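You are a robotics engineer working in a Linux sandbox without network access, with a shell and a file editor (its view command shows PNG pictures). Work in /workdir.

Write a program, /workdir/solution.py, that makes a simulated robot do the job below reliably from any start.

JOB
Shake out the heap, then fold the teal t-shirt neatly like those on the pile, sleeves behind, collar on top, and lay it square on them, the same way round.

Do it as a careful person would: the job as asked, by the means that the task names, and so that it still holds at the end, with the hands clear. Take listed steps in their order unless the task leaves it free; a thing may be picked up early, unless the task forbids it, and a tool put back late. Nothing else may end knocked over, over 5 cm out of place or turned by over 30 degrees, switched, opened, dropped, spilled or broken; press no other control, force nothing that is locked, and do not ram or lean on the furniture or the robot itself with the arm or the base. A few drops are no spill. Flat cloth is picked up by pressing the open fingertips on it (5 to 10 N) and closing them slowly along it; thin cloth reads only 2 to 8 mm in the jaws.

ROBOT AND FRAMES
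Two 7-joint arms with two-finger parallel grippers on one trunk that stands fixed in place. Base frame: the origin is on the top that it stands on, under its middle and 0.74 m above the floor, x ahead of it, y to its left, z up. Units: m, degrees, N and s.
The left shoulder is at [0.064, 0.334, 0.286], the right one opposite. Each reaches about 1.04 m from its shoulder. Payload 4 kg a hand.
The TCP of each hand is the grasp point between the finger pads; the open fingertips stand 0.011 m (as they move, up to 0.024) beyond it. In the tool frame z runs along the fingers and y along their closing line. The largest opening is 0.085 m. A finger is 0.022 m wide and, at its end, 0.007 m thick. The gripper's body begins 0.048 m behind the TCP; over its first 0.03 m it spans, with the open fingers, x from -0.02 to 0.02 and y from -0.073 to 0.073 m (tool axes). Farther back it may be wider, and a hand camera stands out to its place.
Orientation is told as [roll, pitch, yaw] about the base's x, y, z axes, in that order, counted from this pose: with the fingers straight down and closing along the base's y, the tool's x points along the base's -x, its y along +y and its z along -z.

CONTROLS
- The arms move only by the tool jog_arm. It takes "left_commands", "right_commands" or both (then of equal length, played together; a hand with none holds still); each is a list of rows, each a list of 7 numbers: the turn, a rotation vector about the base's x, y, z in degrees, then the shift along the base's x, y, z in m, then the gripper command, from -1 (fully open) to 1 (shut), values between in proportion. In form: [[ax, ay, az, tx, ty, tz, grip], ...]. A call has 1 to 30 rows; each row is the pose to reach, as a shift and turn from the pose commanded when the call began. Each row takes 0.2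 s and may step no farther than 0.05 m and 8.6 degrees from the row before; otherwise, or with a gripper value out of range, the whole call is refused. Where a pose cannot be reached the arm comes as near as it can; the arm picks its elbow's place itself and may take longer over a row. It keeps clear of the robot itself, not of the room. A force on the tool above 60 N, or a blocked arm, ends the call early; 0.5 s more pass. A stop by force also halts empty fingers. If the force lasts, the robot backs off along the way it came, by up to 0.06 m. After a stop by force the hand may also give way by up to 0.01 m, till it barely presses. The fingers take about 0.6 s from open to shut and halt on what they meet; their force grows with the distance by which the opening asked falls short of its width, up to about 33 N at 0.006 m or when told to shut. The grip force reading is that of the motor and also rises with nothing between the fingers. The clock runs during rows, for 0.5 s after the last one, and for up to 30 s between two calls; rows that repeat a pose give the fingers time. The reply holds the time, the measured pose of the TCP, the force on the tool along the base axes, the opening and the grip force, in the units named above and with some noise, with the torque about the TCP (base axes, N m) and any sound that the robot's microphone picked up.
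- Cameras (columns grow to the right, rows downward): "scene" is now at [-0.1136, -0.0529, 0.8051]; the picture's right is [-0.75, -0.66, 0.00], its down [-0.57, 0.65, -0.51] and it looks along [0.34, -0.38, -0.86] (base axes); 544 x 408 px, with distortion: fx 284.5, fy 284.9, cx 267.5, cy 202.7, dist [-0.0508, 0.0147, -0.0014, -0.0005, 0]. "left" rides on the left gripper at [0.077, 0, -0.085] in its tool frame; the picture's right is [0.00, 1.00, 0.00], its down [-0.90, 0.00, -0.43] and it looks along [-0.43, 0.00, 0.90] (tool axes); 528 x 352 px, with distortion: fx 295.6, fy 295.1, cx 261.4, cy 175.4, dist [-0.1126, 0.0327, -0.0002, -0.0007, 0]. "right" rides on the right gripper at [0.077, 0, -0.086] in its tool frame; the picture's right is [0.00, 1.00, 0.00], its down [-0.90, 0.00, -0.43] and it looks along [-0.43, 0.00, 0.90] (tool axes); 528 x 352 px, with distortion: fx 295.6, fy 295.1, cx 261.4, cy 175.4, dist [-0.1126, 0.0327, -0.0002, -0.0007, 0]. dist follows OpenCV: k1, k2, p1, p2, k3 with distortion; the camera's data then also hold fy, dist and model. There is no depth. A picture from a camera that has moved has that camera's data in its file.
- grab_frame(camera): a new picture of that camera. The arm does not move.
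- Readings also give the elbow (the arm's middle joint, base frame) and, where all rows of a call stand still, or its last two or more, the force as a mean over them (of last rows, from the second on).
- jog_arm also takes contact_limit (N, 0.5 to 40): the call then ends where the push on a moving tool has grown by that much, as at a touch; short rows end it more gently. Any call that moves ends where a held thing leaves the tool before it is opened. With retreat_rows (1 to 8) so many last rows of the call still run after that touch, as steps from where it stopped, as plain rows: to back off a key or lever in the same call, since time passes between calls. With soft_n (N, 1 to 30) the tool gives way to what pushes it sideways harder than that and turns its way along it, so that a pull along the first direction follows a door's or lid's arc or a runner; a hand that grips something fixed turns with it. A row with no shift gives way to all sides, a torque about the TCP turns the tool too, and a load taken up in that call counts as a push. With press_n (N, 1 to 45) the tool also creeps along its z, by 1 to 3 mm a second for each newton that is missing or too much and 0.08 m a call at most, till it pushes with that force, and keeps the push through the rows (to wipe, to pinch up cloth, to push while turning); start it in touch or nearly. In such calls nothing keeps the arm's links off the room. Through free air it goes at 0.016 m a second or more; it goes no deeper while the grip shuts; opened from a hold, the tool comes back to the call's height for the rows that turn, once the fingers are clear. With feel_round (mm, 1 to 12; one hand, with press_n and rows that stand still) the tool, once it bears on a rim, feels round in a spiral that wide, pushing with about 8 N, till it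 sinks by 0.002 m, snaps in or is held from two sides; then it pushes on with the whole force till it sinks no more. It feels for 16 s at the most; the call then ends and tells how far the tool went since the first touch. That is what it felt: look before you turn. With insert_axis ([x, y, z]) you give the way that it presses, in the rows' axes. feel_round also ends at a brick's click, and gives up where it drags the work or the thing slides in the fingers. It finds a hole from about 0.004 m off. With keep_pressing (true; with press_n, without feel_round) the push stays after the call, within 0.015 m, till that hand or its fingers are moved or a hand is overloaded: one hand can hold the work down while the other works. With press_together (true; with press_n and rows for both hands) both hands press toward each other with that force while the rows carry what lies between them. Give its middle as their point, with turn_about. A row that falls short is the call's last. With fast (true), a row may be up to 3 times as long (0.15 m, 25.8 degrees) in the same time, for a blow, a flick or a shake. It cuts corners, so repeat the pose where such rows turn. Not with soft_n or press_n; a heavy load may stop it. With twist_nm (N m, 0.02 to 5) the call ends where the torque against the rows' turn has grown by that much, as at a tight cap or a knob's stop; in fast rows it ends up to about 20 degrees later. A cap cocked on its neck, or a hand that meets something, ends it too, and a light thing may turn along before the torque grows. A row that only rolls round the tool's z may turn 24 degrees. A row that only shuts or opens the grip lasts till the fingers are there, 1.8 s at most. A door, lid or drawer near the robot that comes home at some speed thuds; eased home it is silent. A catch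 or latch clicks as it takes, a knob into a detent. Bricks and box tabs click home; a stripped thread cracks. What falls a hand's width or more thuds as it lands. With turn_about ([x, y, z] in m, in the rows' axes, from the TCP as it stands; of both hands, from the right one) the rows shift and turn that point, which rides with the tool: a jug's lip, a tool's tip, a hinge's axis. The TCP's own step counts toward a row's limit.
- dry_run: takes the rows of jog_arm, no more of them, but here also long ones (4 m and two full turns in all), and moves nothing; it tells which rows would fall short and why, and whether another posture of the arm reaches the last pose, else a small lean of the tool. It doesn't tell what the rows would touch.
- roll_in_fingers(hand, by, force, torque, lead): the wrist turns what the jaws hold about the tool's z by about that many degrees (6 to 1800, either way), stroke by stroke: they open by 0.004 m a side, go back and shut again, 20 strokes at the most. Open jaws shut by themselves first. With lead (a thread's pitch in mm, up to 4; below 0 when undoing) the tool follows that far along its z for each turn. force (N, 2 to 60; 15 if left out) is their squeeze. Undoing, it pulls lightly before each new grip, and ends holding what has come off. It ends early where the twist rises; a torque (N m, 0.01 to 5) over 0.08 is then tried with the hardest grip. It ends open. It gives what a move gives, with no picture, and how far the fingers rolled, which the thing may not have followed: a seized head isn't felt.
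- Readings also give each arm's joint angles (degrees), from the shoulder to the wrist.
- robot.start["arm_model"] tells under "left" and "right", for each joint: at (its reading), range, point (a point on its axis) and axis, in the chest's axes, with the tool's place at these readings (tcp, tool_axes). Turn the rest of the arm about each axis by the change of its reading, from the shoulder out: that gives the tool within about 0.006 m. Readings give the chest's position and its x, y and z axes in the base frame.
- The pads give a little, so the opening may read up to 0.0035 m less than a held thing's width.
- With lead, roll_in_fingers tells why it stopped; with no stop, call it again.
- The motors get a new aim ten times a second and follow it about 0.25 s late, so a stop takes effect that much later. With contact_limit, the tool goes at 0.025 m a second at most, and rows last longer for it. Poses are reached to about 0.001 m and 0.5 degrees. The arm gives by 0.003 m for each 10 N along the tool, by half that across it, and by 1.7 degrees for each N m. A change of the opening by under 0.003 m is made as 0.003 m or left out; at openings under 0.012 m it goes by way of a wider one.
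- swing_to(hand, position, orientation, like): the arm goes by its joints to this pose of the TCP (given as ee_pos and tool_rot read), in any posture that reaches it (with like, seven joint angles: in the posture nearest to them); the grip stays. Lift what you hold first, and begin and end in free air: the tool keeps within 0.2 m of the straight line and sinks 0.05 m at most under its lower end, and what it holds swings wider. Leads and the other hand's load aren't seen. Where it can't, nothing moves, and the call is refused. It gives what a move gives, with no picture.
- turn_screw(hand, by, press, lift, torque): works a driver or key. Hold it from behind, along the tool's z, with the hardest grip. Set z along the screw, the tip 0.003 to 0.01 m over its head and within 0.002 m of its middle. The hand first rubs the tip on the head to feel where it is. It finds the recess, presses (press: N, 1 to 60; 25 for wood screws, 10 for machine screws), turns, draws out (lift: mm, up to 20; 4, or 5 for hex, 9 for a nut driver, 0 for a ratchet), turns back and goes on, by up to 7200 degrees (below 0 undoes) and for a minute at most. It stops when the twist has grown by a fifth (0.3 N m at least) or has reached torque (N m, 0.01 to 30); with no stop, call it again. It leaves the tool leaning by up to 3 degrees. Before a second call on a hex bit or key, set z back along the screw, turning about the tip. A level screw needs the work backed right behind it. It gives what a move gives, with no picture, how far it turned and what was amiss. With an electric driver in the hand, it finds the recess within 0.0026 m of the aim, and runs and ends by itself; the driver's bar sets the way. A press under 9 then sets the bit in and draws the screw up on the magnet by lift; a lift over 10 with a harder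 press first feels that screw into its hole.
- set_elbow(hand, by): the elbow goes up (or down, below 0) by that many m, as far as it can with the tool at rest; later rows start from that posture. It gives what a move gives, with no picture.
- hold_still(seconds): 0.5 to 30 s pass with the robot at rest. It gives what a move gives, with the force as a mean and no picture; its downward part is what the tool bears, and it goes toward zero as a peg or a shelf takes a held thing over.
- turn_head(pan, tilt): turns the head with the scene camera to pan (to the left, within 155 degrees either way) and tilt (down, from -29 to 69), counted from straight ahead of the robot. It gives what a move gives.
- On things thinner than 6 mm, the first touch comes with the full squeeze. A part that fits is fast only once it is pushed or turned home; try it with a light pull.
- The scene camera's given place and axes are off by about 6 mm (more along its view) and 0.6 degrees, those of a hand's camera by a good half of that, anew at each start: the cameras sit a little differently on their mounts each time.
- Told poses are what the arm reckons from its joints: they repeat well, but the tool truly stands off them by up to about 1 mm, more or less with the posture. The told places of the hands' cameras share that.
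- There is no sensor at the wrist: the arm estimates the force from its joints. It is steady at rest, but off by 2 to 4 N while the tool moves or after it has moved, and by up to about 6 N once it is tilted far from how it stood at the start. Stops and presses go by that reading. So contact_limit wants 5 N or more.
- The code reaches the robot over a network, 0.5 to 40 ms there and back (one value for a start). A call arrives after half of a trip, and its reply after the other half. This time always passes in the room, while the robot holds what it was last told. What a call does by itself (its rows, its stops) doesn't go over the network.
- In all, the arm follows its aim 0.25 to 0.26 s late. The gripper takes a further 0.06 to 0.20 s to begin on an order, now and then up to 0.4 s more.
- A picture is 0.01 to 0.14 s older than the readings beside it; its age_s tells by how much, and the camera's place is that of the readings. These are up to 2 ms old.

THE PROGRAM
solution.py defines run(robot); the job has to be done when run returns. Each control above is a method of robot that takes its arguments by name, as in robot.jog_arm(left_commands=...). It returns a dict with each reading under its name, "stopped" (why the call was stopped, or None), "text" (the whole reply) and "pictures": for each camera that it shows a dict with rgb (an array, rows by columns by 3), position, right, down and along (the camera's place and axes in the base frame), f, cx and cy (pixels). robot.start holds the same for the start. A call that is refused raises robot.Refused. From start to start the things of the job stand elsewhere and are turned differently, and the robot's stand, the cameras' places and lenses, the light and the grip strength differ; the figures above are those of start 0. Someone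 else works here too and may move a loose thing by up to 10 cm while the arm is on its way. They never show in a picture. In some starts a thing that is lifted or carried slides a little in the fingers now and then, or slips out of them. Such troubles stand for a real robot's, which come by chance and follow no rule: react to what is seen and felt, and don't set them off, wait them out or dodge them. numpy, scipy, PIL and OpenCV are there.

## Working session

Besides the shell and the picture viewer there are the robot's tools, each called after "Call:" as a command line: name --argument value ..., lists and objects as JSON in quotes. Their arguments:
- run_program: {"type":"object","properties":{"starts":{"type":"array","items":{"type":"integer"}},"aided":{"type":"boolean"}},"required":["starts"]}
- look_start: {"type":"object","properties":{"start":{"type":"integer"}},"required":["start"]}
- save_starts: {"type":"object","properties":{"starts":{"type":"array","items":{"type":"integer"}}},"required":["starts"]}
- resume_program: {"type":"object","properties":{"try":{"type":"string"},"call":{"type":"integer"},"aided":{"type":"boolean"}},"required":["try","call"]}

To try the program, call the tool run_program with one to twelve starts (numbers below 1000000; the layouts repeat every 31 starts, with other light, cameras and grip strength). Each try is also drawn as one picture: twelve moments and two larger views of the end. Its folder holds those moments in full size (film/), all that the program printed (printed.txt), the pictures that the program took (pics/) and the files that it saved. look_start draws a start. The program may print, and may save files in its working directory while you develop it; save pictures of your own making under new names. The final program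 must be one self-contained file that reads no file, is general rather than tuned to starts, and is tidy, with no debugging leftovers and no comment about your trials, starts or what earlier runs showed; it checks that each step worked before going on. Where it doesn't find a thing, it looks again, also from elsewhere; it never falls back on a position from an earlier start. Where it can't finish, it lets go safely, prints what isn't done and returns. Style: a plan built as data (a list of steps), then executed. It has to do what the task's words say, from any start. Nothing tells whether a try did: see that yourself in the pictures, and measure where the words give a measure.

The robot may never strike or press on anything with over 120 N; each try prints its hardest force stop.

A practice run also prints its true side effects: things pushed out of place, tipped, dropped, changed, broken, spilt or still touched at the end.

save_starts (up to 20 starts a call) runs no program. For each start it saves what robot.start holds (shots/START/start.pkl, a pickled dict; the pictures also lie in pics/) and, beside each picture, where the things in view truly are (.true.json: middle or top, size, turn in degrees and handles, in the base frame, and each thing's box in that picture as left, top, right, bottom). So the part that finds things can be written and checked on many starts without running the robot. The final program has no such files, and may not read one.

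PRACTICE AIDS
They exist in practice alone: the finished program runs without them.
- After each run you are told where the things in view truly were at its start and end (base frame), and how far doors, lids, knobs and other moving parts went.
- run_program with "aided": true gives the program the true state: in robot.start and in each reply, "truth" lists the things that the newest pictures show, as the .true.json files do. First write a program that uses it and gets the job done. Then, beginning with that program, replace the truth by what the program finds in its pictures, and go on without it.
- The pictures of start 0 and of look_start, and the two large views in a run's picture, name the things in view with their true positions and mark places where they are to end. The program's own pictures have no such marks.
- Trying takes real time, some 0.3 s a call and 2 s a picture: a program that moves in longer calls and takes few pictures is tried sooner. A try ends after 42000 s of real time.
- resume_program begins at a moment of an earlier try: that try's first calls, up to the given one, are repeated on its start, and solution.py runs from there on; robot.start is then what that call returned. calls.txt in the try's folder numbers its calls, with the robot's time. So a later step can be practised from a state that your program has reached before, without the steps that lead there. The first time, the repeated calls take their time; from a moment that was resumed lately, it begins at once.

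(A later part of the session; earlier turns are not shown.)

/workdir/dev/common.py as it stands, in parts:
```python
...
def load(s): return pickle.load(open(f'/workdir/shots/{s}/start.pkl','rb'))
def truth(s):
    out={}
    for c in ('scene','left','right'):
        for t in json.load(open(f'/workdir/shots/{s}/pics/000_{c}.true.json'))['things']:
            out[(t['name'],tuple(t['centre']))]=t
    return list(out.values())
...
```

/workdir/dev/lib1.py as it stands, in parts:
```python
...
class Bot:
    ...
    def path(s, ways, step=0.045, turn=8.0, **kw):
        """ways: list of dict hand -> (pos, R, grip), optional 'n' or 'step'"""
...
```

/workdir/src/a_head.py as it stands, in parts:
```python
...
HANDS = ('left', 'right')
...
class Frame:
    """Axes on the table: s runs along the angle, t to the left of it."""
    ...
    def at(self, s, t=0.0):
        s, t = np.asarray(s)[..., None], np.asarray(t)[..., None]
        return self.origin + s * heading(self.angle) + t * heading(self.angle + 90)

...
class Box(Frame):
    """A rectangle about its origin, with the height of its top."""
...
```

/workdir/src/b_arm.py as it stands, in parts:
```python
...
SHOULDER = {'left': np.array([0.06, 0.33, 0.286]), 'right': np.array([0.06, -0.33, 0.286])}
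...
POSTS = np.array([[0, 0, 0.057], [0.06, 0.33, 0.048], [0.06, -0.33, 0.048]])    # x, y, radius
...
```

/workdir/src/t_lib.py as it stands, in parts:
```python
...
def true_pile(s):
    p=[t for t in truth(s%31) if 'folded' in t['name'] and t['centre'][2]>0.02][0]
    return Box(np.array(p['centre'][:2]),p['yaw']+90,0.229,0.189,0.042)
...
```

```bash
cd /workdir; sed -n 55,125p src/e_routes.py; cat dev/last.py dev/sheet.py; ls runs | tail -30; ls runs/018*106; cat runs/018*106/log.txt | grep -v folded
```

```text
    for *middle, facing, distance in holds:
        for hand, side in zip(HANDS, (0.5, -0.5)):
            point = middle + lifted(side * distance * heading(facing + 90), 0.0)
            keys[hand].append(Key(point, facing + 90 + turn, step=step))
    return keys


def blend(start, goal):
    """Holds that lead from one to another in short strides, turning the short way."""
    change = np.array(goal, float) - start
    change[3] = wrap(change[3])
    count = int(max(norm(change[:3]) / 0.16, abs(change[3]) / 40)) + 1
    return [start + change * (i + 1) / count for i in range(count)]


def joined(*parts):
    return {hand: [key for part in parts for key in part[hand]] for hand in parts[0]}


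@dataclass
class Lay:
    """Laying a hanging shirt down along a frame, from where its low end first touches."""
    frame: Frame
    forward: bool       # whether the hands move the way that they face
    drop: float         # how far the shirt hangs down
    run: float          # how far the hands travel
    width: float        # between the hands
    narrowed: float     # the most of that at the end
    height: float       # at which they let go
    tucked: bool = False    # whether the hands fold their corners in before they let go
    cost: float = 0.0

    def facing(self):
        return self.frame.angle + (0 if self.forward else 180)

    def turn(self):
        return Tune.tuck_turn * self.tucked

    def lift_keys(self, grips, pile, gap, slack):
        """Pinch two points (the left hand's first) and raise the shirt by them till it hangs."""
        line = grips[0] - grips[1]
        slide = unit(line) * gap / 2 * Tune.tuck_slide * bool(self.turn())
        apart = norm(line) - gap * bool(self.turn())
        raised = np.array([*np.mean(grips, 0), 0.15, bearing(line) - 90, apart])
        hang = [*self.frame.at(0.13), self.drop + 0.045, self.facing(), apart]
        pinches = {hand: pinch_keys(pile, xy, bearing(line) + self.turn(), gap, slack, slide=side * slide)
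                   for hand, xy, side in zip(HANDS, grips, (-1, 1))}
        rising = {hand: [replace(track[0], slack=0.7 * slack)]
                  for hand, track in hold_keys([raised], turn=self.turn()).items()}
        return joined(pinches, rising, hold_keys(blend(raised, hang), turn=self.turn()))

    def lay_keys(self, pile, near=0.0):
        facing = near + wrap(self.facing() - near)
        holds = [[*self.frame.at(0.0), self.drop + 0.04, facing, self.width]]
        for share in (0, 0.25, 0.5, 0.77, 1):
            height = (self.drop + 0.01) * (1 - share) + self.height * share ** 3
            width = self.width - max(self.width - self.narrowed, 0) * share ** 3
            holds.append([*self.frame.at(share * self.run), height, facing, width])
        keys = hold_keys(holds, 0.04, self.turn())
        ahead = heading(self.frame.angle) * (self.turn() == 0)
        for track in keys.values():
            for key in track:
                key.point[2] = max(key.point[2], ground(pile, key.point[:2], 0.03) + 0.035)
            track[-2].lean, track[-1].lean = 0.5 * Tune.lay_lean * ahead, Tune.lay_lean * ahead
            if not self.tucked:
                track += release_keys(track[-1], 0.03, 0.025 * ahead)
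        return self.with_tucks(keys, pile) if self.tucked else keys

    def with_tucks(self, keys, pile):
        """Add keys that fold the held corners over onto the pile, one hand after the other."""
        for hand in HANDS:
"""last.py RUN starts... n=2 : the last n top views of each start, in a grid"""
import sys,glob,cv2,numpy as np
opts=dict(a.split('=') for a in sys.argv[1:] if '=' in a); args=[a for a in sys.argv[1:] if '=' not in a]
n=int(opts.get('n',2)); size=int(opts.get('size',200)); crop=int(opts.get('crop',100)); cols=int(opts.get('cols',8))
ims=[]
for a in args:
  for d in sorted(glob.glob(f'/workdir/runs/{a}*')):
    fs=sorted(glob.glob(d+'/v*.png'))
    if 'only' in opts: fs=[f for f in fs if any(k in f.split('/')[-1] for k in opts['only'].split(','))]
    fs=fs[-n:]
    for f in fs:
        im=cv2.imread(f); im=cv2.resize(im[crop:-crop,crop:-crop],(size,size),interpolation=cv2.INTER_AREA if size<im.shape[0]-2*crop else cv2.INTER_CUBIC)
        cv2.putText(im,d.split('/')[-1].replace('start','')+':'+f.split('/')[-1][1:-4],(2,12),0,0.42,(0,0,255),1); ims.append(im)
    ims+=[np.zeros((size,size,3),np.uint8)]*(n-len(fs))
ims+=[np.zeros((size,size,3),np.uint8)]*(-len(ims)%cols)
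cv2.imwrite('/workdir/pics/v.png',np.vstack([np.hstack(ims[i:i+cols]) for i in range(0,len(ims),cols)]))
"""sheet.py RUN start... : one row per start with its top views (cropped)"""
import sys,glob,cv2,numpy as np
run=sys.argv[1]; opts=dict(a.split('=') for a in sys.argv[2:] if '=' in a); starts=[a for a in sys.argv[2:] if '=' not in a]
skip=int(opts.get('skip',3)); n=int(opts.get('n',7)); size=int(opts.get('size',230)); crop=int(opts.get('crop',65))
rows=[]
for s in starts:
    fs=sorted(glob.glob(f'/workdir/runs/{run}_start{s}/v*.png'))[skip:]
    if 'only' in opts: fs=[f for f in fs if any(k in f.split('/')[-1] for k in opts['only'].split(','))]
    ims=[]
    for f in fs[:n]:
        im=cv2.imread(f); im=cv2.resize(im[crop:-crop,crop:-crop],(size,size),interpolation=cv2.INTER_AREA if size<im.shape[0]-2*crop else cv2.INTER_CUBIC)
        cv2.putText(im,s+':'+f.split('/')[-1][1:-4],(2,12),0,0.42,(0,0,255),1); ims.append(im)
    rows.append(np.hstack(ims+[np.zeros((size,size,3),np.uint8)]*(n-len(ims))))
cv2.imwrite('/workdir/pics/v.png',np.vstack(rows))
016_start44
016_start45
016_start47
016_start48
016_start58
016_start60
017_start62
017_start63
017_start67
017_start70
017_start75
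017_start76
017_start78
017_start79
017_start82
017_start83
017_start88
017_start89
018_start106
018_start109
018_start110
018_start111
018_start113
018_start114
018_start119
018_start94
018_start95
018_start97
018_start98
018_start99
calls.txt
film.png
log.txt
printed.txt
solution.py
v01_find.png
v02_find.png
v03_shake.png
v04_spread.png
v05_measure.png
v06_leftside.png
v07_rightside.png
v08_stack.png
v09_check.png
   0.0     0 variant 13 {'carry_inset': 0.025, 'carry_gap': 0.08, 'half_at': 0.235, 'side_slide': 1.0}
   0.0     0 STEP ready
  15.9    12 STEP find
  15.9    13    truth own [[0.5, 0.151, 0.001], [0.511, 0.079, 0.002], [0.409, 0.02, 0.001], [0.583, 0.13, 0.001]] neck [0.488, -0.012, 0.005] top 0.109 open 0.2
  22.0    21    truth own [[0.5, 0.151, 0.001], [0.511, 0.079, 0.002], [0.409, 0.02, 0.001], [0.583, 0.13, 0.001]] neck [0.488, -0.012, 0.005] top 0.109 open 0.2
  22.0    21    look v01_find.png right eye [0.53, -0.08, 0.501]
  24.7    24    truth own [[0.5, 0.151, 0.001], [0.511, 0.079, 0.002], [0.409, 0.02, 0.001], [0.583, 0.13, 0.001]] neck [0.488, -0.012, 0.005] top 0.109 open 0.2
  24.7    24    look v02_find.png right eye [0.575, -0.227, 0.501]
  27.0    27    truth own [[0.5, 0.151, 0.001], [0.511, 0.079, 0.002], [0.409, 0.02, 0.001], [0.583, 0.13, 0.001]] neck [0.488, -0.012, 0.005] top 0.109 open 0.2
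  27.0    27    pile [0.575, -0.23] -89.017 0.222 0.186 0.041
  27.0   215    lays {True: ([0.133, -0.077], 30.983, True, 21.445), False: ([0.648, 0.192], -159.017, False, 19.886), 'shaken': ([0.232, -0.055], 0.983, True, 8.499)}
  27.0   215 STEP shake
  63.1   240    truth own [[0.5, 0.151, 0.001], [0.511, 0.079, 0.002], [0.409, 0.02, 0.001], [0.583, 0.13, 0.001]] neck [0.488, -0.012, 0.005] top 0.109 open 0.2
  63.1   240    look v03_shake.png left eye [0.496, 0.075, 0.382]
  63.1   241    route 1.6 l at [0.577, 0.133] yaw 35 lean 6/30 r at [0.411, 0.018] yaw 35 lean 0/30
  71.4   248    shift left 0.011
  72.2   249    shift right 0.006
  85.9   767    regrip l w0.0065 g18 z0.030 F[0.8, 0.6, 1.7] r w0.0036 g33 z0.026 F[2.7, 0.0, 6.6]
  85.9   767    pinched l w0.0065 g18 z0.030 F[0.8, 0.6, 1.7] r w0.0036 g33 z0.026 F[2.7, 0.0, 6.6]
  94.8  1034    STOP jog_arm stopped in row 4 (left hand): the force on the tool changed by as much as was asked; the commanded pose now lies on the 
  94.8  1034    taut 0.428 l w0.0061 g17 z0.353 F[1.3, -2.1, 0.3] r w0.0036 g34 z0.351 F[0.1, 2.0, -0.9]
 103.0  1192 STEP spread
 107.0  1196    truth own [[0.244, 0.146, 0.002], [0.226, -0.176, 0.009], [0.509, -0.229, 0.05], [0.516, 0.137, 0.014]] neck [0.4, -0.037, 0.002] top 0.073 open 0.64
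 107.0  1196    look v04_spread.png left eye [0.4, -0.054, 0.562]
 107.0  1197    route 4.8 l at [0.246, 0.111] yaw 257 lean 0/30 r at [0.231, -0.159] yaw 67 lean 6/8
 118.7  1205    shift left 0.004
 120.1  1207    shift right 0.008
 123.4  1244    pinched l w0.0025 g34 z0.026 F[1.1, -1.2, 7.9] r w0.0029 g34 z0.027 F[3.4, -0.5, 8.3]
 128.5  1330    STOP jog_arm stopped in row 2 (right hand): the force on the tool changed by as much as was asked; the commanded pose now lies on the
 128.5  1330    taut 0.308 l w0.0022 g34 z0.472 F[1.2, -1.2, 1.6] r w0.0025 g34 z0.472 F[1.0, 2.2, -0.4]
 137.8  1464 STEP measure
 146.2  1471    truth own [[0.421, 0.281, 0.007], [0.595, 0.033, 0.01], [0.319, -0.187, 0.011], [0.104, 0.151, 0.001]] neck [0.164, -0.092, 0.002] top 0.03 open 0.93
 146.2  1471    look v05_measure.png right eye [0.367, 0.054, 0.561]
 146.2  1471    outline s -0.002 0.448 0.03:-111/100 0.06:-146/165 0.12:-188/236 0.18:-151/205 0.24:-154/158 0.30:-157/157 0.36:-159/157 0.40:-159/157
 146.2  1471 STEP left side
 146.2  1472    route 0.0 r at [0.111, 0.135] yaw 36 lean 0/35 l at [0.412, 0.26] yaw 36 lean 0/35
 155.3  1479    shift right 0.009
 156.7  1481    shift left 0.009
 160.3  1522    pinched l w0.0025 g34 z0.026 F[-2.1, 0.8, 10.4] r w0.0022 g33 z0.026 F[0.4, 0.9, 8.6]
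 165.4  1604    elbow off right 0.154 twist 26 [-26.0, 31.8, -56.5, 121.9, -11.7, 45.7, 18.1]
 177.4  1614    truth own [[0.482, 0.205, 0.004], [0.595, 0.032, 0.01], [0.319, -0.187, 0.011], [0.265, -0.068, 0.014]] neck [0.164, -0.087, 0.003] top 0.03 open 0.72
 177.4  1614    look v06_leftside.png right eye [0.298, -0.014, 0.561]
 177.4  1614    outline s 0.012 0.467 0.03:-82/62 0.06:-134/102 0.12:-186/98 0.18:-178/96 0.24:-152/94 0.30:-156/92 0.36:-158/96 0.40:-160/96
 177.4  1614 STEP right side
 177.4  1614    route 0.0 r at [0.33, -0.162] yaw 36 lean 0/35 l at [0.563, 0.045] yaw 36 lean 0/35
 188.7  1624    shift right 0.012
 189.9  1626    shift left 0.009
 193.5  1685    pinched l w0.0036 g34 z0.027 F[0.9, -1.9, 8.1] r w0.0047 g6 z0.029 F[2.0, -2.1, 8.7]
 198.2  1785    elbow off left 0.135 twist 46 [-34.1, 29.4, -51.7, 122.4, -9.3, 13.8, -36.6]
 210.7  1797    truth own [[0.483, 0.205, 0.004], [0.513, 0.143, 0.016], [0.215, -0.021, 0.016], [0.247, -0.063, 0.013]] neck [0.164, -0.086, 0.004] top 0.039 open 0.53
 210.7  1797    look v07_rightside.png right eye [0.316, -0.026, 0.56]
 210.7  1797    outline s 0.003 0.455 0.03:-82/79 0.06:-99/103 0.12:-89/99 0.18:-89/94 0.24:-89/93 0.30:-87/89 0.36:-87/91 0.40:-87/91
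 210.7  1797 STEP half
 210.7  1797    outline s 0.0 0.451 0.03:-87/85 0.06:-102/98 0.12:-92/96 0.18:-91/91 0.24:-91/91 0.30:-88/87 0.36:-88/90 0.40:-88/90
 210.7  1798    route 11.8 l at [0.139, -0.017] yaw 321 lean 6/12 r at [0.208, -0.132] yaw 321 lean 24/24
 224.9  1811    shift left 0.004
 225.7  1812    shift right 0.017
 230.0  1883    pinched l w0.0022 g34 z0.028 F[1.3, -0.6, 7.3] r w0.0025 g33 z0.028 F[1.2, 0.7, 6.9]
 236.3  2001 STEP stack
 243.4  2007    truth own [[0.487, 0.21, 0.004], [0.523, 0.155, 0.007], [0.422, 0.09, 0.011], [0.468, 0.094, 0.019]] neck [0.517, 0.173, 0.019] top 0.044 open 0.28 corners [[0.437, -0.031, 0.024], [0.578, 0.12, 0.013], [0.458, 0.249, 0.011], [0.311, 0.111, 0.012]]
 243.4  2007    look v08_stack.png left eye [0.421, 0.105, 0.442]
 243.4  2008    route 27.6 l at [0.444, 0.2] yaw 133 lean 12/37 r at [0.535, 0.104] yaw 133 lean 18/48
 260.6  2023    shift left 0.011
 262.0  2024    shift right 0.009
 275.4  2430    regrip l w0.0043 g34 z0.032 F[0.7, 0.6, 8.1] r w0.0076 g13 z0.035 F[-0.4, 1.2, 3.5]
 275.4  2430    pinched l w0.0043 g34 z0.032 F[0.7, 0.6, 8.1] r w0.0076 g13 z0.035 F[-0.4, 1.2, 3.5]
 285.5  2654    elbow off left 0.132 twist 48 [9.2, 47.5, -48.9, 68.5, 32.7, 48.1, -67.5]
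 290.8  2763    elbow off right 0.178 twist 21 [-69.2, 35.3, -61.8, 120.2, -33.3, 25.9, 47.3]
 290.8  2763 STEP check
 300.5  2775    truth own [[0.639, -0.29, 0.045], [0.561, -0.277, 0.055], [0.584, -0.173, 0.051], [0.608, -0.192, 0.046]] neck [0.575, -0.312, 0.046] top 0.085 open 0.28 corners [[0.675, -0.334, 0.051], [0.715, -0.151, 0.041], [0.522, -0.107, 0.066], [0.492, -0.283, 0.059]]
 300.5  2775    look v09_check.png right eye [0.575, -0.229, 0.44]
 300.5  2775 END
```

```bash
cd /workdir; python3 dev/sheet.py 018 98 106 only=rightside,stack,check skip=0 n=3 size=480 crop=70; grep -v folded runs/018_start98/log.txt | tail -14; grep folded runs/018_start98/log.txt | tail -1; grep folded runs/018_start106/log.txt | tail -1; grep pile runs/018_start98/log.txt; cat runs/018_start106/printed.txt | tail
```

```text
 254.5  2329    pinched l w0.0032 g37 z0.029 F[-2.0, -2.3, -0.5] r w0.0036 g32 z0.029 F[2.6, 1.1, 8.7]
 260.8  2453 STEP stack
 269.4  2461    truth own [[0.538, 0.158, 0.007], [0.562, 0.095, 0.008], [0.508, 0.062, 0.007], [0.496, 0.111, 0.007]] neck [0.582, 0.169, 0.002] top 0.038 open 0.3 corners [[0.458, -0.044, 0.007], [0.625, 0.087, 0.018], [0.529, 0.229, 0.015], [0.354, 0.112, 0.012]]
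 269.4  2461    look v08_stack.png left eye [0.466, 0.09, 0.442]
 269.4  2462    route 61.7 l at [0.517, 0.185] yaw 124 lean 12/43 r at [0.59, 0.076] yaw 124 lean 18/48
 285.8  2475    shift left 0.016
 287.1  2476    shift right 0.006
 294.8  2653    pinched l w0.0076 g20 z0.033 F[-0.4, -0.1, 6.7] r w0.0072 g20 z0.035 F[0.1, -1.9, 6.9]
 309.8  2921    NOTE left hand out of reach, approached as far as the arm can: row 21 (row 21: joint 4 at its end (1 is at the shoulder); short by 0.019 m and 0.0 degrees)
 309.8  2921    elbow off right 0.156 twist 21 [-66.9, 33.9, -55.4, 116.6, -37.3, 29.8, 50.8]
 309.8  2921 STEP check
 320.4  2931    truth own [[0.656, -0.309, 0.045], [0.557, -0.282, 0.055], [0.582, -0.227, 0.049], [0.637, -0.245, 0.061]] neck [0.619, -0.325, 0.043] top 0.083 open 0.28 corners [[0.694, -0.358, 0.045], [0.726, -0.152, 0.031], [0.545, -0.113, 0.056], [0.513, -0.296, 0.07]]
 320.4  2931    look v09_check.png right eye [0.597, -0.24, 0.441]
 320.4  2931 END
 269.4  2461    folded [0.493, 0.09] 33.696 0.23 0.192
 243.4  2008    folded [0.44, 0.105] 43.476 0.211 0.194
  27.1    26    pile [0.597, -0.241] -90.436 0.221 0.185 0.044
```

View /workdir/pics/v.png

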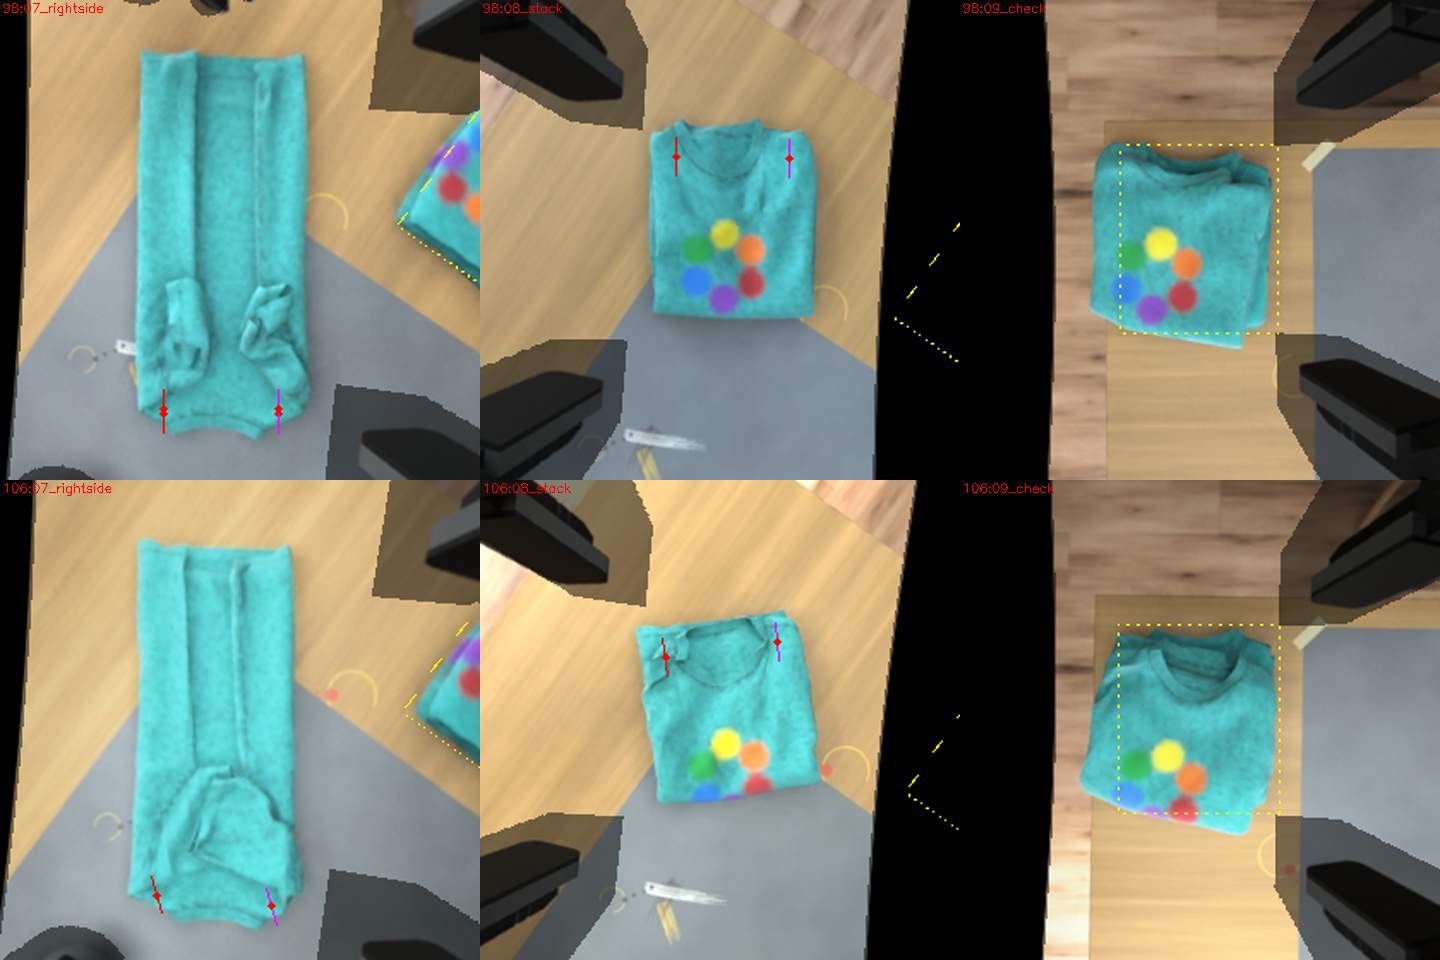

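```bash
cd /workdir; cat src/t_lib.py src/t_plan.py; cat src/t_mock.py; tail -22 runs/018_start106/calls.txt | cut -c1-200; ls dev
```

```text
import sys,time,pickle,glob,json; sys.path.insert(0,'/workdir/dev')
from common import truth,loadpic,load
exec(''.join(open('/workdir/src/'+f).read() for f in ('a_head.py','b_arm.py','c_robot.py','d_vision.py','e_routes.py','f_steps.py','g_plan.py')))
def pic(path):
    return Picture(loadpic(path),BODY_BALLS[:,:3],BODY_BALLS[:,3],'scene' not in path)
def true_pile(s):
    p=[t for t in truth(s%31) if 'folded' in t['name'] and t['centre'][2]>0.02][0]
    return Box(np.array(p['centre'][:2]),p['yaw']+90,0.229,0.189,0.042)
def draw(v,*masks):
    im=v.rgb[...,::-1].astype(np.uint8).copy()
    for m,c in zip(masks,[(0,0,255),(255,0,0),(0,255,255),(255,0,255),(255,255,255)]):
        im[m&~v.morph(m,cv2.MORPH_ERODE,0.001)]=c
    return np.ascontiguousarray(im[::-1,::-1])
from mont import mont
import sys,time,pickle; sys.path.insert(0,'../dev')
from common import truth
exec(open('a_head.py').read()+open('b_arm.py').read()+open('e_routes.py').read())
T=pickle.load(open('../dev/tables.pkl','rb'))
def world(s):
    tr=truth(s); p=[t for t in tr if 'folded' in t['name'] and t['centre'][2]>0.02][0]; sh=[t for t in tr if t['name']=='teal t-shirt'][0]
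    th,lo,hi=T[s]; f=Frame(np.zeros(2),np.degrees(th))
    return Box(np.array(p['centre'][:2]),p['yaw']+90,0.229,0.189,0.042),sh,Box(f.at(*((lo+hi)/2)),f.angle,*(hi-lo))
def show(r):
    return '%5.1f'%r.cost+' '+' '.join('%s:%2.0f/%2.0f'%(h[0],norm(p[1,4:]),norm(p[:,4:]).max()) for h,p in r.poses.items())
if __name__=='__main__':
  for s in (1,2,3,4,6,11,16,18,21,26):
    pile,sh,table=world(s); oc=np.array(sh['own_corners'])[:,:2]
    t=time.time()
    g=np.array([oc[3],oc[2]]); line=g[0]-g[1]
    r=solve(lift_keys(g,[0.36,0.08,0.38,bearing(line)-90,0.34],0.16),pile)
    print(s,'tips',g.round(2).tolist(),round(bearing(line)),show(r))
    for back in (0.0,0.04):
        f=Frame(pile.at(pile.length/2-0.43-back),pile.angle)
        lay=Lay(f,True,0.43,0.43,HEM_HOLD)
        a=solve(lay.keys(pile,0),pile)
        sides=[solve_either([fold_keys(f.at(0.1,k*0.175),f.at(0.1,k*0.01),f.angle,(0,0.006),0.06,30),fold_keys(f.at(0.41,k*0.13),f.at(0.41,k*0.04),f.angle+90,(0,0.048),0.06,30)],pile) for k in (1,-1)]
        half=solve_either([fold_keys(f.at(0.035,k*0.075),f.at(0.41,k*0.075),f.angle+90,(0,0.055),0.12,40) for k in (1,-1)],pile)
        print('    neck',f.origin.round(2),'lay',show(a),'| far',show(sides[0]),'| near',show(sides[1]),'| half',show(half),'| edge %.3f'%table.outside(f.at(0.12,0.195)),'post %.3f'%min(norm(f.at(0.03,-0.11)),norm(f.at(0.065,-0.18))))
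    print('   %.2f s'%(time.time()-t))
def explain(r,pile):
    A={h:Arm(h,p) for h,p in r.poses.items()}
    for h,p in r.poses.items():
        a=A[h]; o=[b for k,b in A.items() if k!=h]
        body=gap_between(a.balls[...,:-1,:],ARM_RADII[:-1],BODY_BALLS[:,:3],BODY_BALLS[:,3])
        for i in range(len(p)):
            print('  ',h[0],p[i,:3].round(2),p[i,3:].round(),'span %.2f bend %3.0f tw %4.0f rad %.2f body %.3f strain %.1f'%(a.span[i],a.bend[i],a.twist[i],a.radius[i],body[i],a.strain(pile)[i]),'gap %.3f'%gap_between(a.balls,ARM_RADII,o[0].balls,ARM_RADII)[i] if o else '')
"""python3 t_mock.py starts... : runs ../solution.py (dev build) on a kinematic mock"""
import sys,os,time,pickle,glob,json; sys.path.insert(0,'/workdir/dev')
from common import truth,load,loadpic
import numpy as np, cv2
SRC=open('/workdir/solution.py').read()
TAB=pickle.load(open('/workdir/dev/tables.pkl','rb'))
HEAP=np.array([(0.13,0),(0.11,0.05),(0.085,0.055),(0.06,0.08),(0.02,0.065),(-0.04,0.06),(-0.08,0.045),(-0.07,0.015),(-0.12,0.005),(-0.095,-0.075),(-0.075,-0.07),(-0.05,-0.087),(0.03,-0.095),(0.08,-0.075)])
def half(p): return np.array(list(p)+[(s,-t) for s,t in p[::-1]])
FLAT=half([(0.008,0),(0,0.055),(0.02,0.095),(0.06,0.16),(0.11,0.22),(0.18,0.2),(0.19,0.16),(0.415,0.16)])
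SHAKEN=half([(0.03,0),(0.03,0.16),(0.22,0.165),(0.27,0.21),(0.33,0.21),(0.28,0.08),(0.24,0)])
DOTS=[((0.0,0),(230,225,50)),((0.02,-0.034),(40,170,90)),((0.06,-0.034),(45,125,220)),((0.08,0),(140,80,200)),((0.06,0.034),(200,60,65)),((0.02,0.034),(240,130,70))]
def terms(G,a,pile):
    g=type('g',(),G)
    body=g.gap_between(a.balls[...,:-1,:],g.ARM_RADII[:-1],g.BODY_BALLS[:,:3],g.BODY_BALLS[:,3])
    own=(g.norm(a.balls[...,:7,:]-a.shoulder)-g.ARM_RADII[:7]-0.07).min(-1)
    low=(a.balls[...,2:6,2]-g.ARM_RADII[2:6]).min(-1)
    return 'span %.2f bend %.0f twist %.0f rad %.2f body %.3f own %.3f low %.3f'%(a.span,a.bend,a.twist,a.radius,body,own,low)
def mock(s):
    os.makedirs(f'/tmp/mock/{s}',exist_ok=True); os.chdir(f'/tmp/mock/{s}')
    for f in glob.glob('*.png'): os.remove(f)
    G={}; exec(SRC,G); g=type('g',(),G); Frame,R=G['Frame'],G['Rotation']
    tr=truth(s); p=[t for t in tr if 'folded' in t['name'] and t['centre'][2]>0.02][0]
    pile=G['Box'](np.array(p['centre'][:2]),p['yaw']+90,0.222,0.184,0.04)
    oc=np.array([t for t in tr if t['name']=='teal t-shirt'][0]['own_corners'])[:,:2]
    W=dict(frame=Frame(oc[2:].mean(0),G['bearing'](oc[3]-oc[2])),poly=HEAP,dots=None,taut=0.41)
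    class Refused(Exception): pass
    class Rob:
        def __init__(self):
            self.start=dict(load(s),truth=tr); self.st={k:v for k,v in self.start.items() if k not in ('pictures','truth')}; self.t=0; self.cpu=time.process_time()
        def axes(self,h): return R.from_euler('xyz',self.st[h+'_tool_rot'],degrees=True).as_matrix()*[-1,1,-1]
        def put(self,h,pos,ax):
            st=self.st; st[h+'_ee_pos']=list(map(float,pos)); st[h+'_tool_rot']=R.from_matrix(ax*[-1,1,-1]).as_euler('xyz',degrees=True).tolist()
            lean=np.degrees(np.arccos(np.clip(-ax[2,2],-1,1)))*G['unit'](-ax[:2,2]); pose=np.r_[pos,0,lean]
            x,y,_=ax[:,0]@G['tool_axes'](pose); pose[3]=-np.degrees(np.arctan2(y,x)); a=G['Arm'](h,pose)
            st[h+'_elbow']=a.elbow.tolist(); st[h+'_joint angles']=[0,10,0,90,0,80,float(a.twist)*(-1 if h=='left' else 1)]
            return a
        def out(self,dt,stopped=None,**k):
            self.t+=dt+time.process_time()-self.cpu; self.st['time_s']=self.t; o=dict(self.st,stopped=stopped,text='',**k); self.cpu=time.process_time(); return o
        def swing_to(self,hand,position,orientation,like):
            a=self.put(hand,position,R.from_euler('xyz',orientation,degrees=True).as_matrix()*[-1,1,-1]); return self.out(5)
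        def set_elbow(self,**k): return self.out(2)
        def turn_head(self,**k): return self.out(1)
        def hold_still(self,seconds): return self.out(seconds)
        def jog_arm(self,fast=False,press_n=None,contact_limit=None,**k):
            c={h[:-9]:np.array(v) for h,v in k.items() if h.endswith('_commands')}; n=len(next(iter(c.values()))); m=3 if fast else 1; stopped=None
            base={h:(np.array(self.st[h+'_ee_pos']),self.axes(h)) for h in c}
            for h,rows in c.items():
                if len(rows)!=n or n>30: raise Refused('count')
                r=np.vstack([np.zeros(7),rows]); q=R.from_rotvec(r[:,:3],degrees=True)
                if np.linalg.norm(np.diff(r[:,3:6],axis=0),axis=1).max()>0.05*m or np.degrees((q[1:]*q[:-1].inv()).magnitude()).max()>8.6*m: raise Refused('step too far')
            worst=0
            for i in range(n):
                A={h:self.put(h,base[h][0]+c[h][i,3:6],R.from_rotvec(c[h][i,:3],degrees=True).as_matrix()@base[h][1]) if h in c else self.put(h,np.array(self.st[h+'_ee_pos']),self.axes(h)) for h in ('left','right')}
                v=[float(A[h].strain(pile)) for h in A]+[float(A['left'].crowding(A['right'].balls))]
                if max(v)>worst: worst=max(v); why=np.round(v,1).tolist(),i,n,G['_STEP'][0],terms(G,A['left' if v[0]>v[1] else 'right'],pile)
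                if contact_limit and len(c)==2 and np.linalg.norm(np.subtract(self.st['left_ee_pos'],self.st['right_ee_pos']))>W['taut']-0.035: stopped='force'; break
            if worst>4: G['log']('   MOCK strain l,r,crowd',why)
            for h in c:
                gap=(1-c[h][-1,6])*0.0425; self.st[h+'_width']=max(gap,0.004); self.st[h+'_gripper_force']=30 if gap<1e-4 else 0
            return self.out(0.2*n+0.5+(2 if press_n or contact_limit else 0),stopped)
        def grab_frame(self,camera):
            if camera=='scene': return self.out(0,pictures=self.start['pictures'])
            t=time.process_time()
            d=dict(self.start['pictures'][camera]); ax=self.axes(camera); ca=ax@G['HAND_CAMERA_AXES']; ca/=np.linalg.norm(ca,axis=0)
            d.update(position=np.array(self.st[camera+'_ee_pos'])+ax@G['HAND_CAMERA'],right=ca[:,0],down=ca[:,1],along=ca[:,2])
            im=np.zeros_like(d['rgb']); im[:]=(190,155,105); d['rgb']=im; P=G['Picture'](d,np.zeros((0,3)),[],False)
            def poly(xy,z,col):
                xy=np.vstack([np.linspace(a,b,12) for a,b in zip(xy,np.roll(xy,-1,0))]); px=P.pixels(G['lifted'](xy,z)); px=px[px[:,0]>-9000]
                if len(px)>2: cv2.fillPoly(im,[np.round(px*16).astype(np.int32)],col,cv2.LINE_AA,4)
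            def dots(f,z):
                for (a,b),col in DOTS: poly(G['ring'](f.at(a,b),0.018),z,col)
            poly(pile.at(*(np.array([(1,1),(1,-1),(-1,-1),(-1,1)])*[0.111,0.092]).T),0.03,(65,170,170)); dots(Frame(pile.at(-0.015),pile.angle+180),0.04)
            xy=W['frame'].at(*W['poly'].T); z=W.get('z',0.008)
            poly(xy,z,(65,170,170))
            if W['dots']: dots(W['dots'],z)
            self.cpu+=time.process_time()-t
            return self.out(0,pictures={camera:d})
    Rob.Refused=Refused
    J=G['Job']; sal=J.shake_and_lay
    def sal2(self,lay,*a,**k):
        W['taut']=lay.width+0.01; o=sal(self,lay,*a,**k); W.update(frame=lay.frame if lay.run<0.35 else Frame(lay.frame.at(0.035),lay.frame.angle),poly=SHAKEN if lay.run<0.35 else FLAT,dots=None)
        if lay.run<0.35 and ((self.rig_first_left_is_3)!=lay.forward): W['dots']=Frame(lay.frame.at(0.2),lay.frame.angle+180)
        return o
    J.shake_and_lay=sal2
    pin=G['Rig'].pinch
    def pin2(self,route,*a,**k):
        job=G['_JOB'][0]; step=G['_STEP'][0]
        if os.environ.get('KEYS')==step:
            for h,ps in route.poses.items():
                for q in ps: a_=G['Arm'](h,q); G['log']('   MOCK key',h[0],np.round(q[:3],2).tolist(),np.round(q[3:]).tolist(),round(float(a_.strain(pile)),1),terms(G,a_,pile))
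        if step=='shake': job.rig_first_left_is_3=bool(np.linalg.norm(route.poses['left'][1,:2]-oc[3])<0.06)
        if 'side' in step:
            k_=1 if 'left' in step else -1; q=W['poly'].copy(); q[:,1]=k_*np.minimum(k_*q[:,1],0.092); W['poly']=q
        if step=='half':
            f=Frame(pile.at(-0.34),pile.angle) if job.on_pile else W['frame']; W.update(frame=Frame(f.at(0.34),f.angle),poly=np.array([(1,1),(1,-1),(-1,-1),(-1,1)])*[0.118,0.092],dots=Frame(f.at(0.325),f.angle+180),z=0.06 if job.on_pile else 0.02)
        if step=='stack': W.update(frame=pile,dots=Frame(pile.at(-0.015),pile.angle+180),z=0.06)
        return pin(self,route,*a,**k)
    G['Rig'].pinch=pin2
    ron=J.route_on
    def ron2(self,keys):
        r=ron(self,keys)
        if os.environ.get('KEYS')=='on':
            for h,ps in r.poses.items():
                for q in ps: a_=G['Arm'](h,q); G['log']('   MOCK key',h[0],np.round(q[:3],2).tolist(),np.round(q[3:]).tolist(),round(float(a_.strain(pile)),1),terms(G,a_,pile))
        return r
    J.route_on=ron2
    try: G['run'](Rob())
    except Exception as e:
        import traceback; G['log']('CRASH',traceback.format_exc())
    return s
if __name__=='__main__':
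    from multiprocessing import Pool
    cv2.setNumThreads(1)
    L=[int(a) for a in sys.argv[1:]] or list(range(31))
    for s in Pool(2).imap(mock,L):
        lines=open(f'/tmp/mock/{s}/log.txt').read().split('\n')
        print(s,'t',lines[-2].split()[0] if lines[-2].split() else '','routes',' '.join(l.split()[3] for l in lines if ' route ' in l),*['\n     '+l[15:190] for l in lines if 'TROUBLE' in l or 'MOCK' in l or 'Error' in l])
82 230.0 s jog_arm
83 236.3 s jog_arm
84 238.1 s swing_to
85 242.1 s swing_to
86 243.4 s jog_arm
87 243.5 s grab_frame
88 254.2 s swing_to
89 259.9 s swing_to
90 260.6 s jog_arm
91 260.6 s grab_frame
92 262.0 s jog_arm
93 262.0 s grab_frame
94 263.4 s jog_arm
95 269.5 s jog_arm
96 275.4 s jog_arm
97 280.4 s jog_arm
98 285.5 s jog_arm
99 290.8 s jog_arm
100 294.7 s swing_to
101 299.2 s swing_to
102 300.5 s jog_arm
103 300.5 s grab_frame
common.py
e1.py
e2.py
e3.py
e4.py
e5.py
e6.py
ids.py
kin.py
last.py
lib0.py
lib1.py
maps.py
mont.py
piles.py
pl.py
sheet.py
t1.py
tab.py
tables.pkl
```

View /workdir/runs/018_start106/film.png

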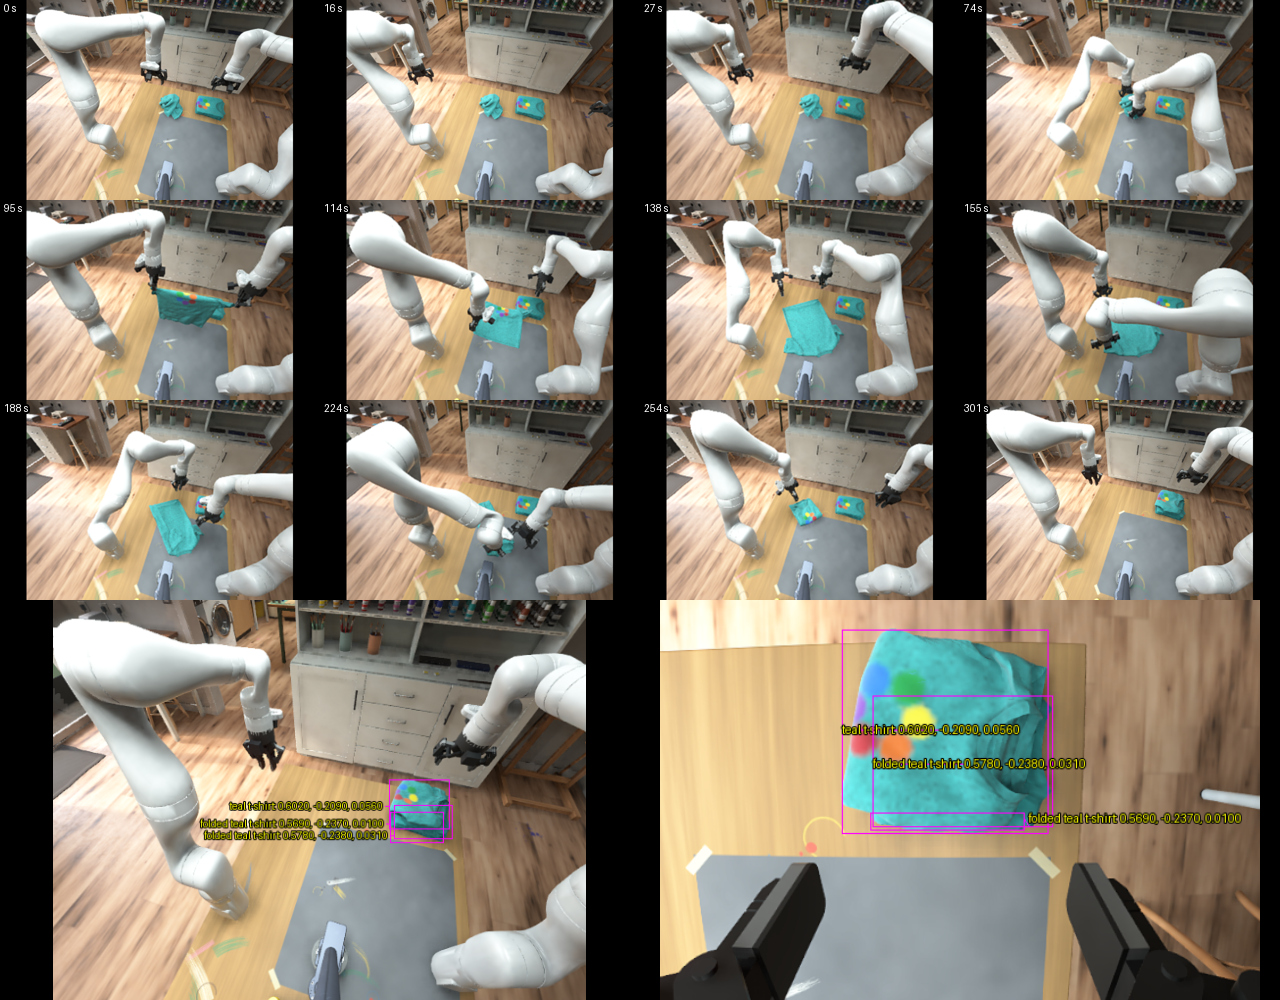

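```bash
cd /workdir/src; cat > /tmp/lay.py <<'E'
import sys; sys.path.insert(0,'/workdir/src')
from t_lib import *
T=pickle.load(open('/workdir/dev/tables.pkl','rb'))
ims=[]
for s in (5,13,1,2,3,4,6,11,16,18,21,26,0,15,19,28,29,30,14,8):
    th,lo,hi=T[s]; f=Frame(np.zeros(2),np.degrees(th)); tb=Box(f.at(*((lo+hi)/2)),f.angle,*(hi-lo))
    im=np.full((300,300,3),255,np.uint8)
    px=lambda xy:(int(150-xy[1]*170),int(190-xy[0]*170))
    def box(b,c,w=1): cv2.polylines(im,[np.array([px(b.at(i*b.length/2,j*b.width/2)) for i,j in ((1,1),(1,-1),(-1,-1),(-1,1))])],True,c,w)
    box(tb,(0,120,200)); p=true_pile(s); box(p,(150,150,0),2); cv2.line(im,px(p.origin),px(p.at(0.12)),(0,0,255),1)
    for x,y,r in POSTS: cv2.circle(im,px((x,y)),int(r*170),(0,0,0),-1)
    for h in HANDS:
        cv2.circle(im,px(SHOULDER[h][:2]),int(0.70*170),(200,200,200),1); cv2.circle(im,px(SHOULDER[h][:2]),int(0.22*170),(200,200,200),1)
    for t in truth(s):
        if 'folded' not in t['name']:
            cv2.circle(im,px(t['centre'][:2]),int(max(t['size'][:2])/2*170),(0,160,0) if 'shirt' in t['name'] else (200,0,200),1)
    cv2.putText(im,str(s),(4,16),0,0.6,(0,0,0),1); ims.append(im)
cv2.imwrite('/workdir/pics/v.png',np.vstack([np.hstack(ims[i:i+5]) for i in range(0,20,5)]))
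E
python3 /tmp/lay.py
```

```text
Traceback (most recent call last):
  File "/tmp/lay.py", line 16, in <module>
    cv2.circle(im,px(t['centre'][:2]),int(max(t['size'][:2])/2*170),(0,160,0) if 'shirt' in t['name'] else (200,0,200),1)
                                              ~^^^^^^^^
KeyError: 'size'
```

View /workdir/pics/v.png

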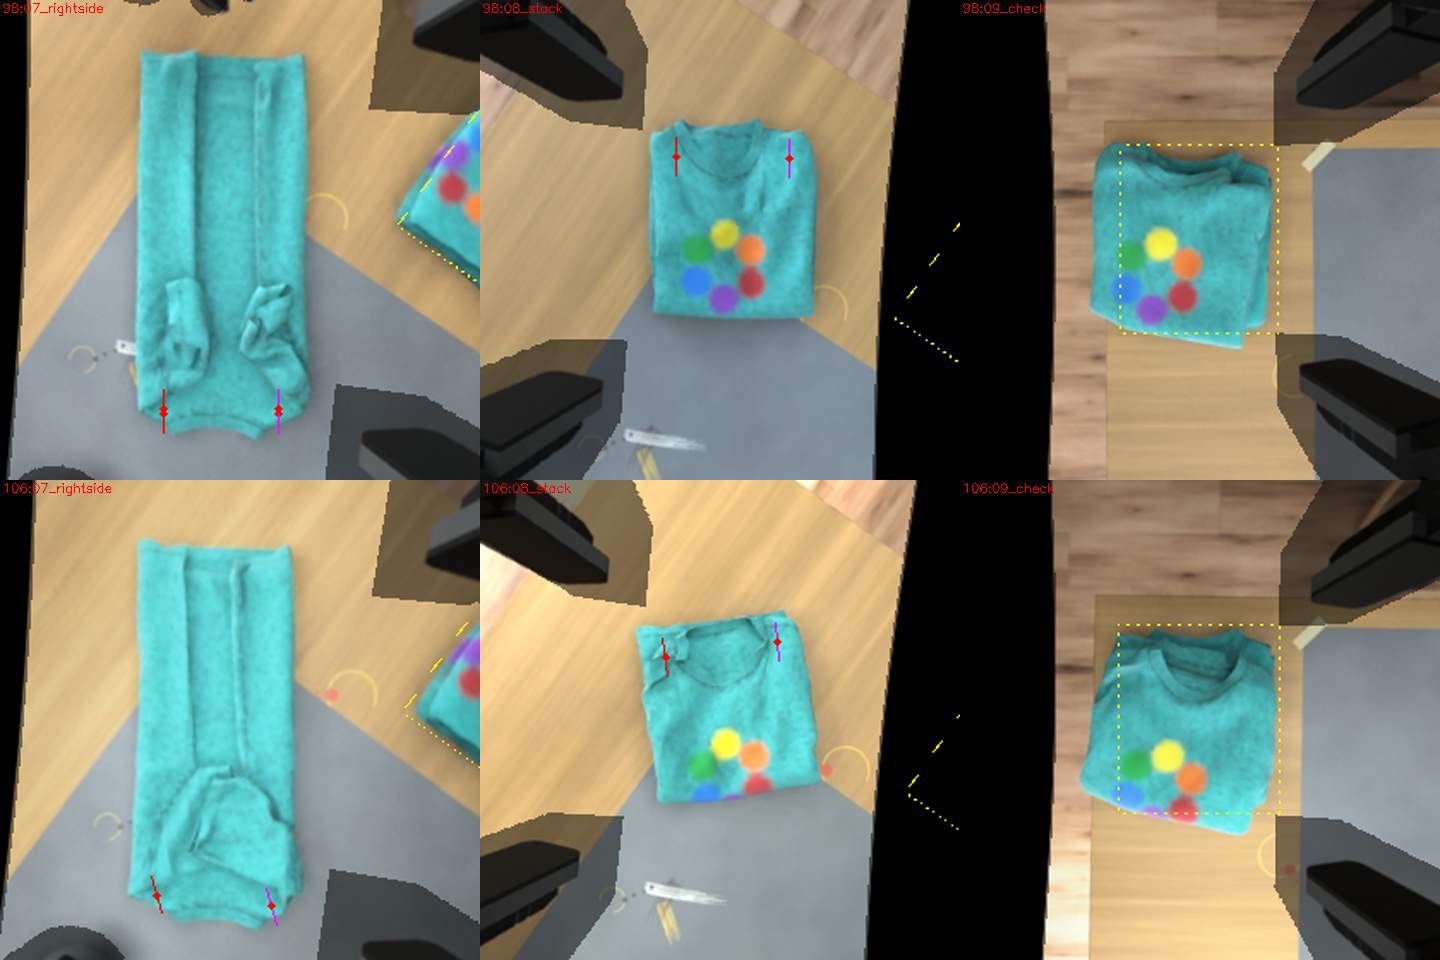

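```bash
cd /workdir/src; sed -i "s/int(max(t\['size'\]\[:2\])\/2\*170)/int(max(t.get('size',[0.2,0.2])[:2])\/2*170)/" /tmp/lay.py; python3 /tmp/lay.py
```

```text
(no output)
```

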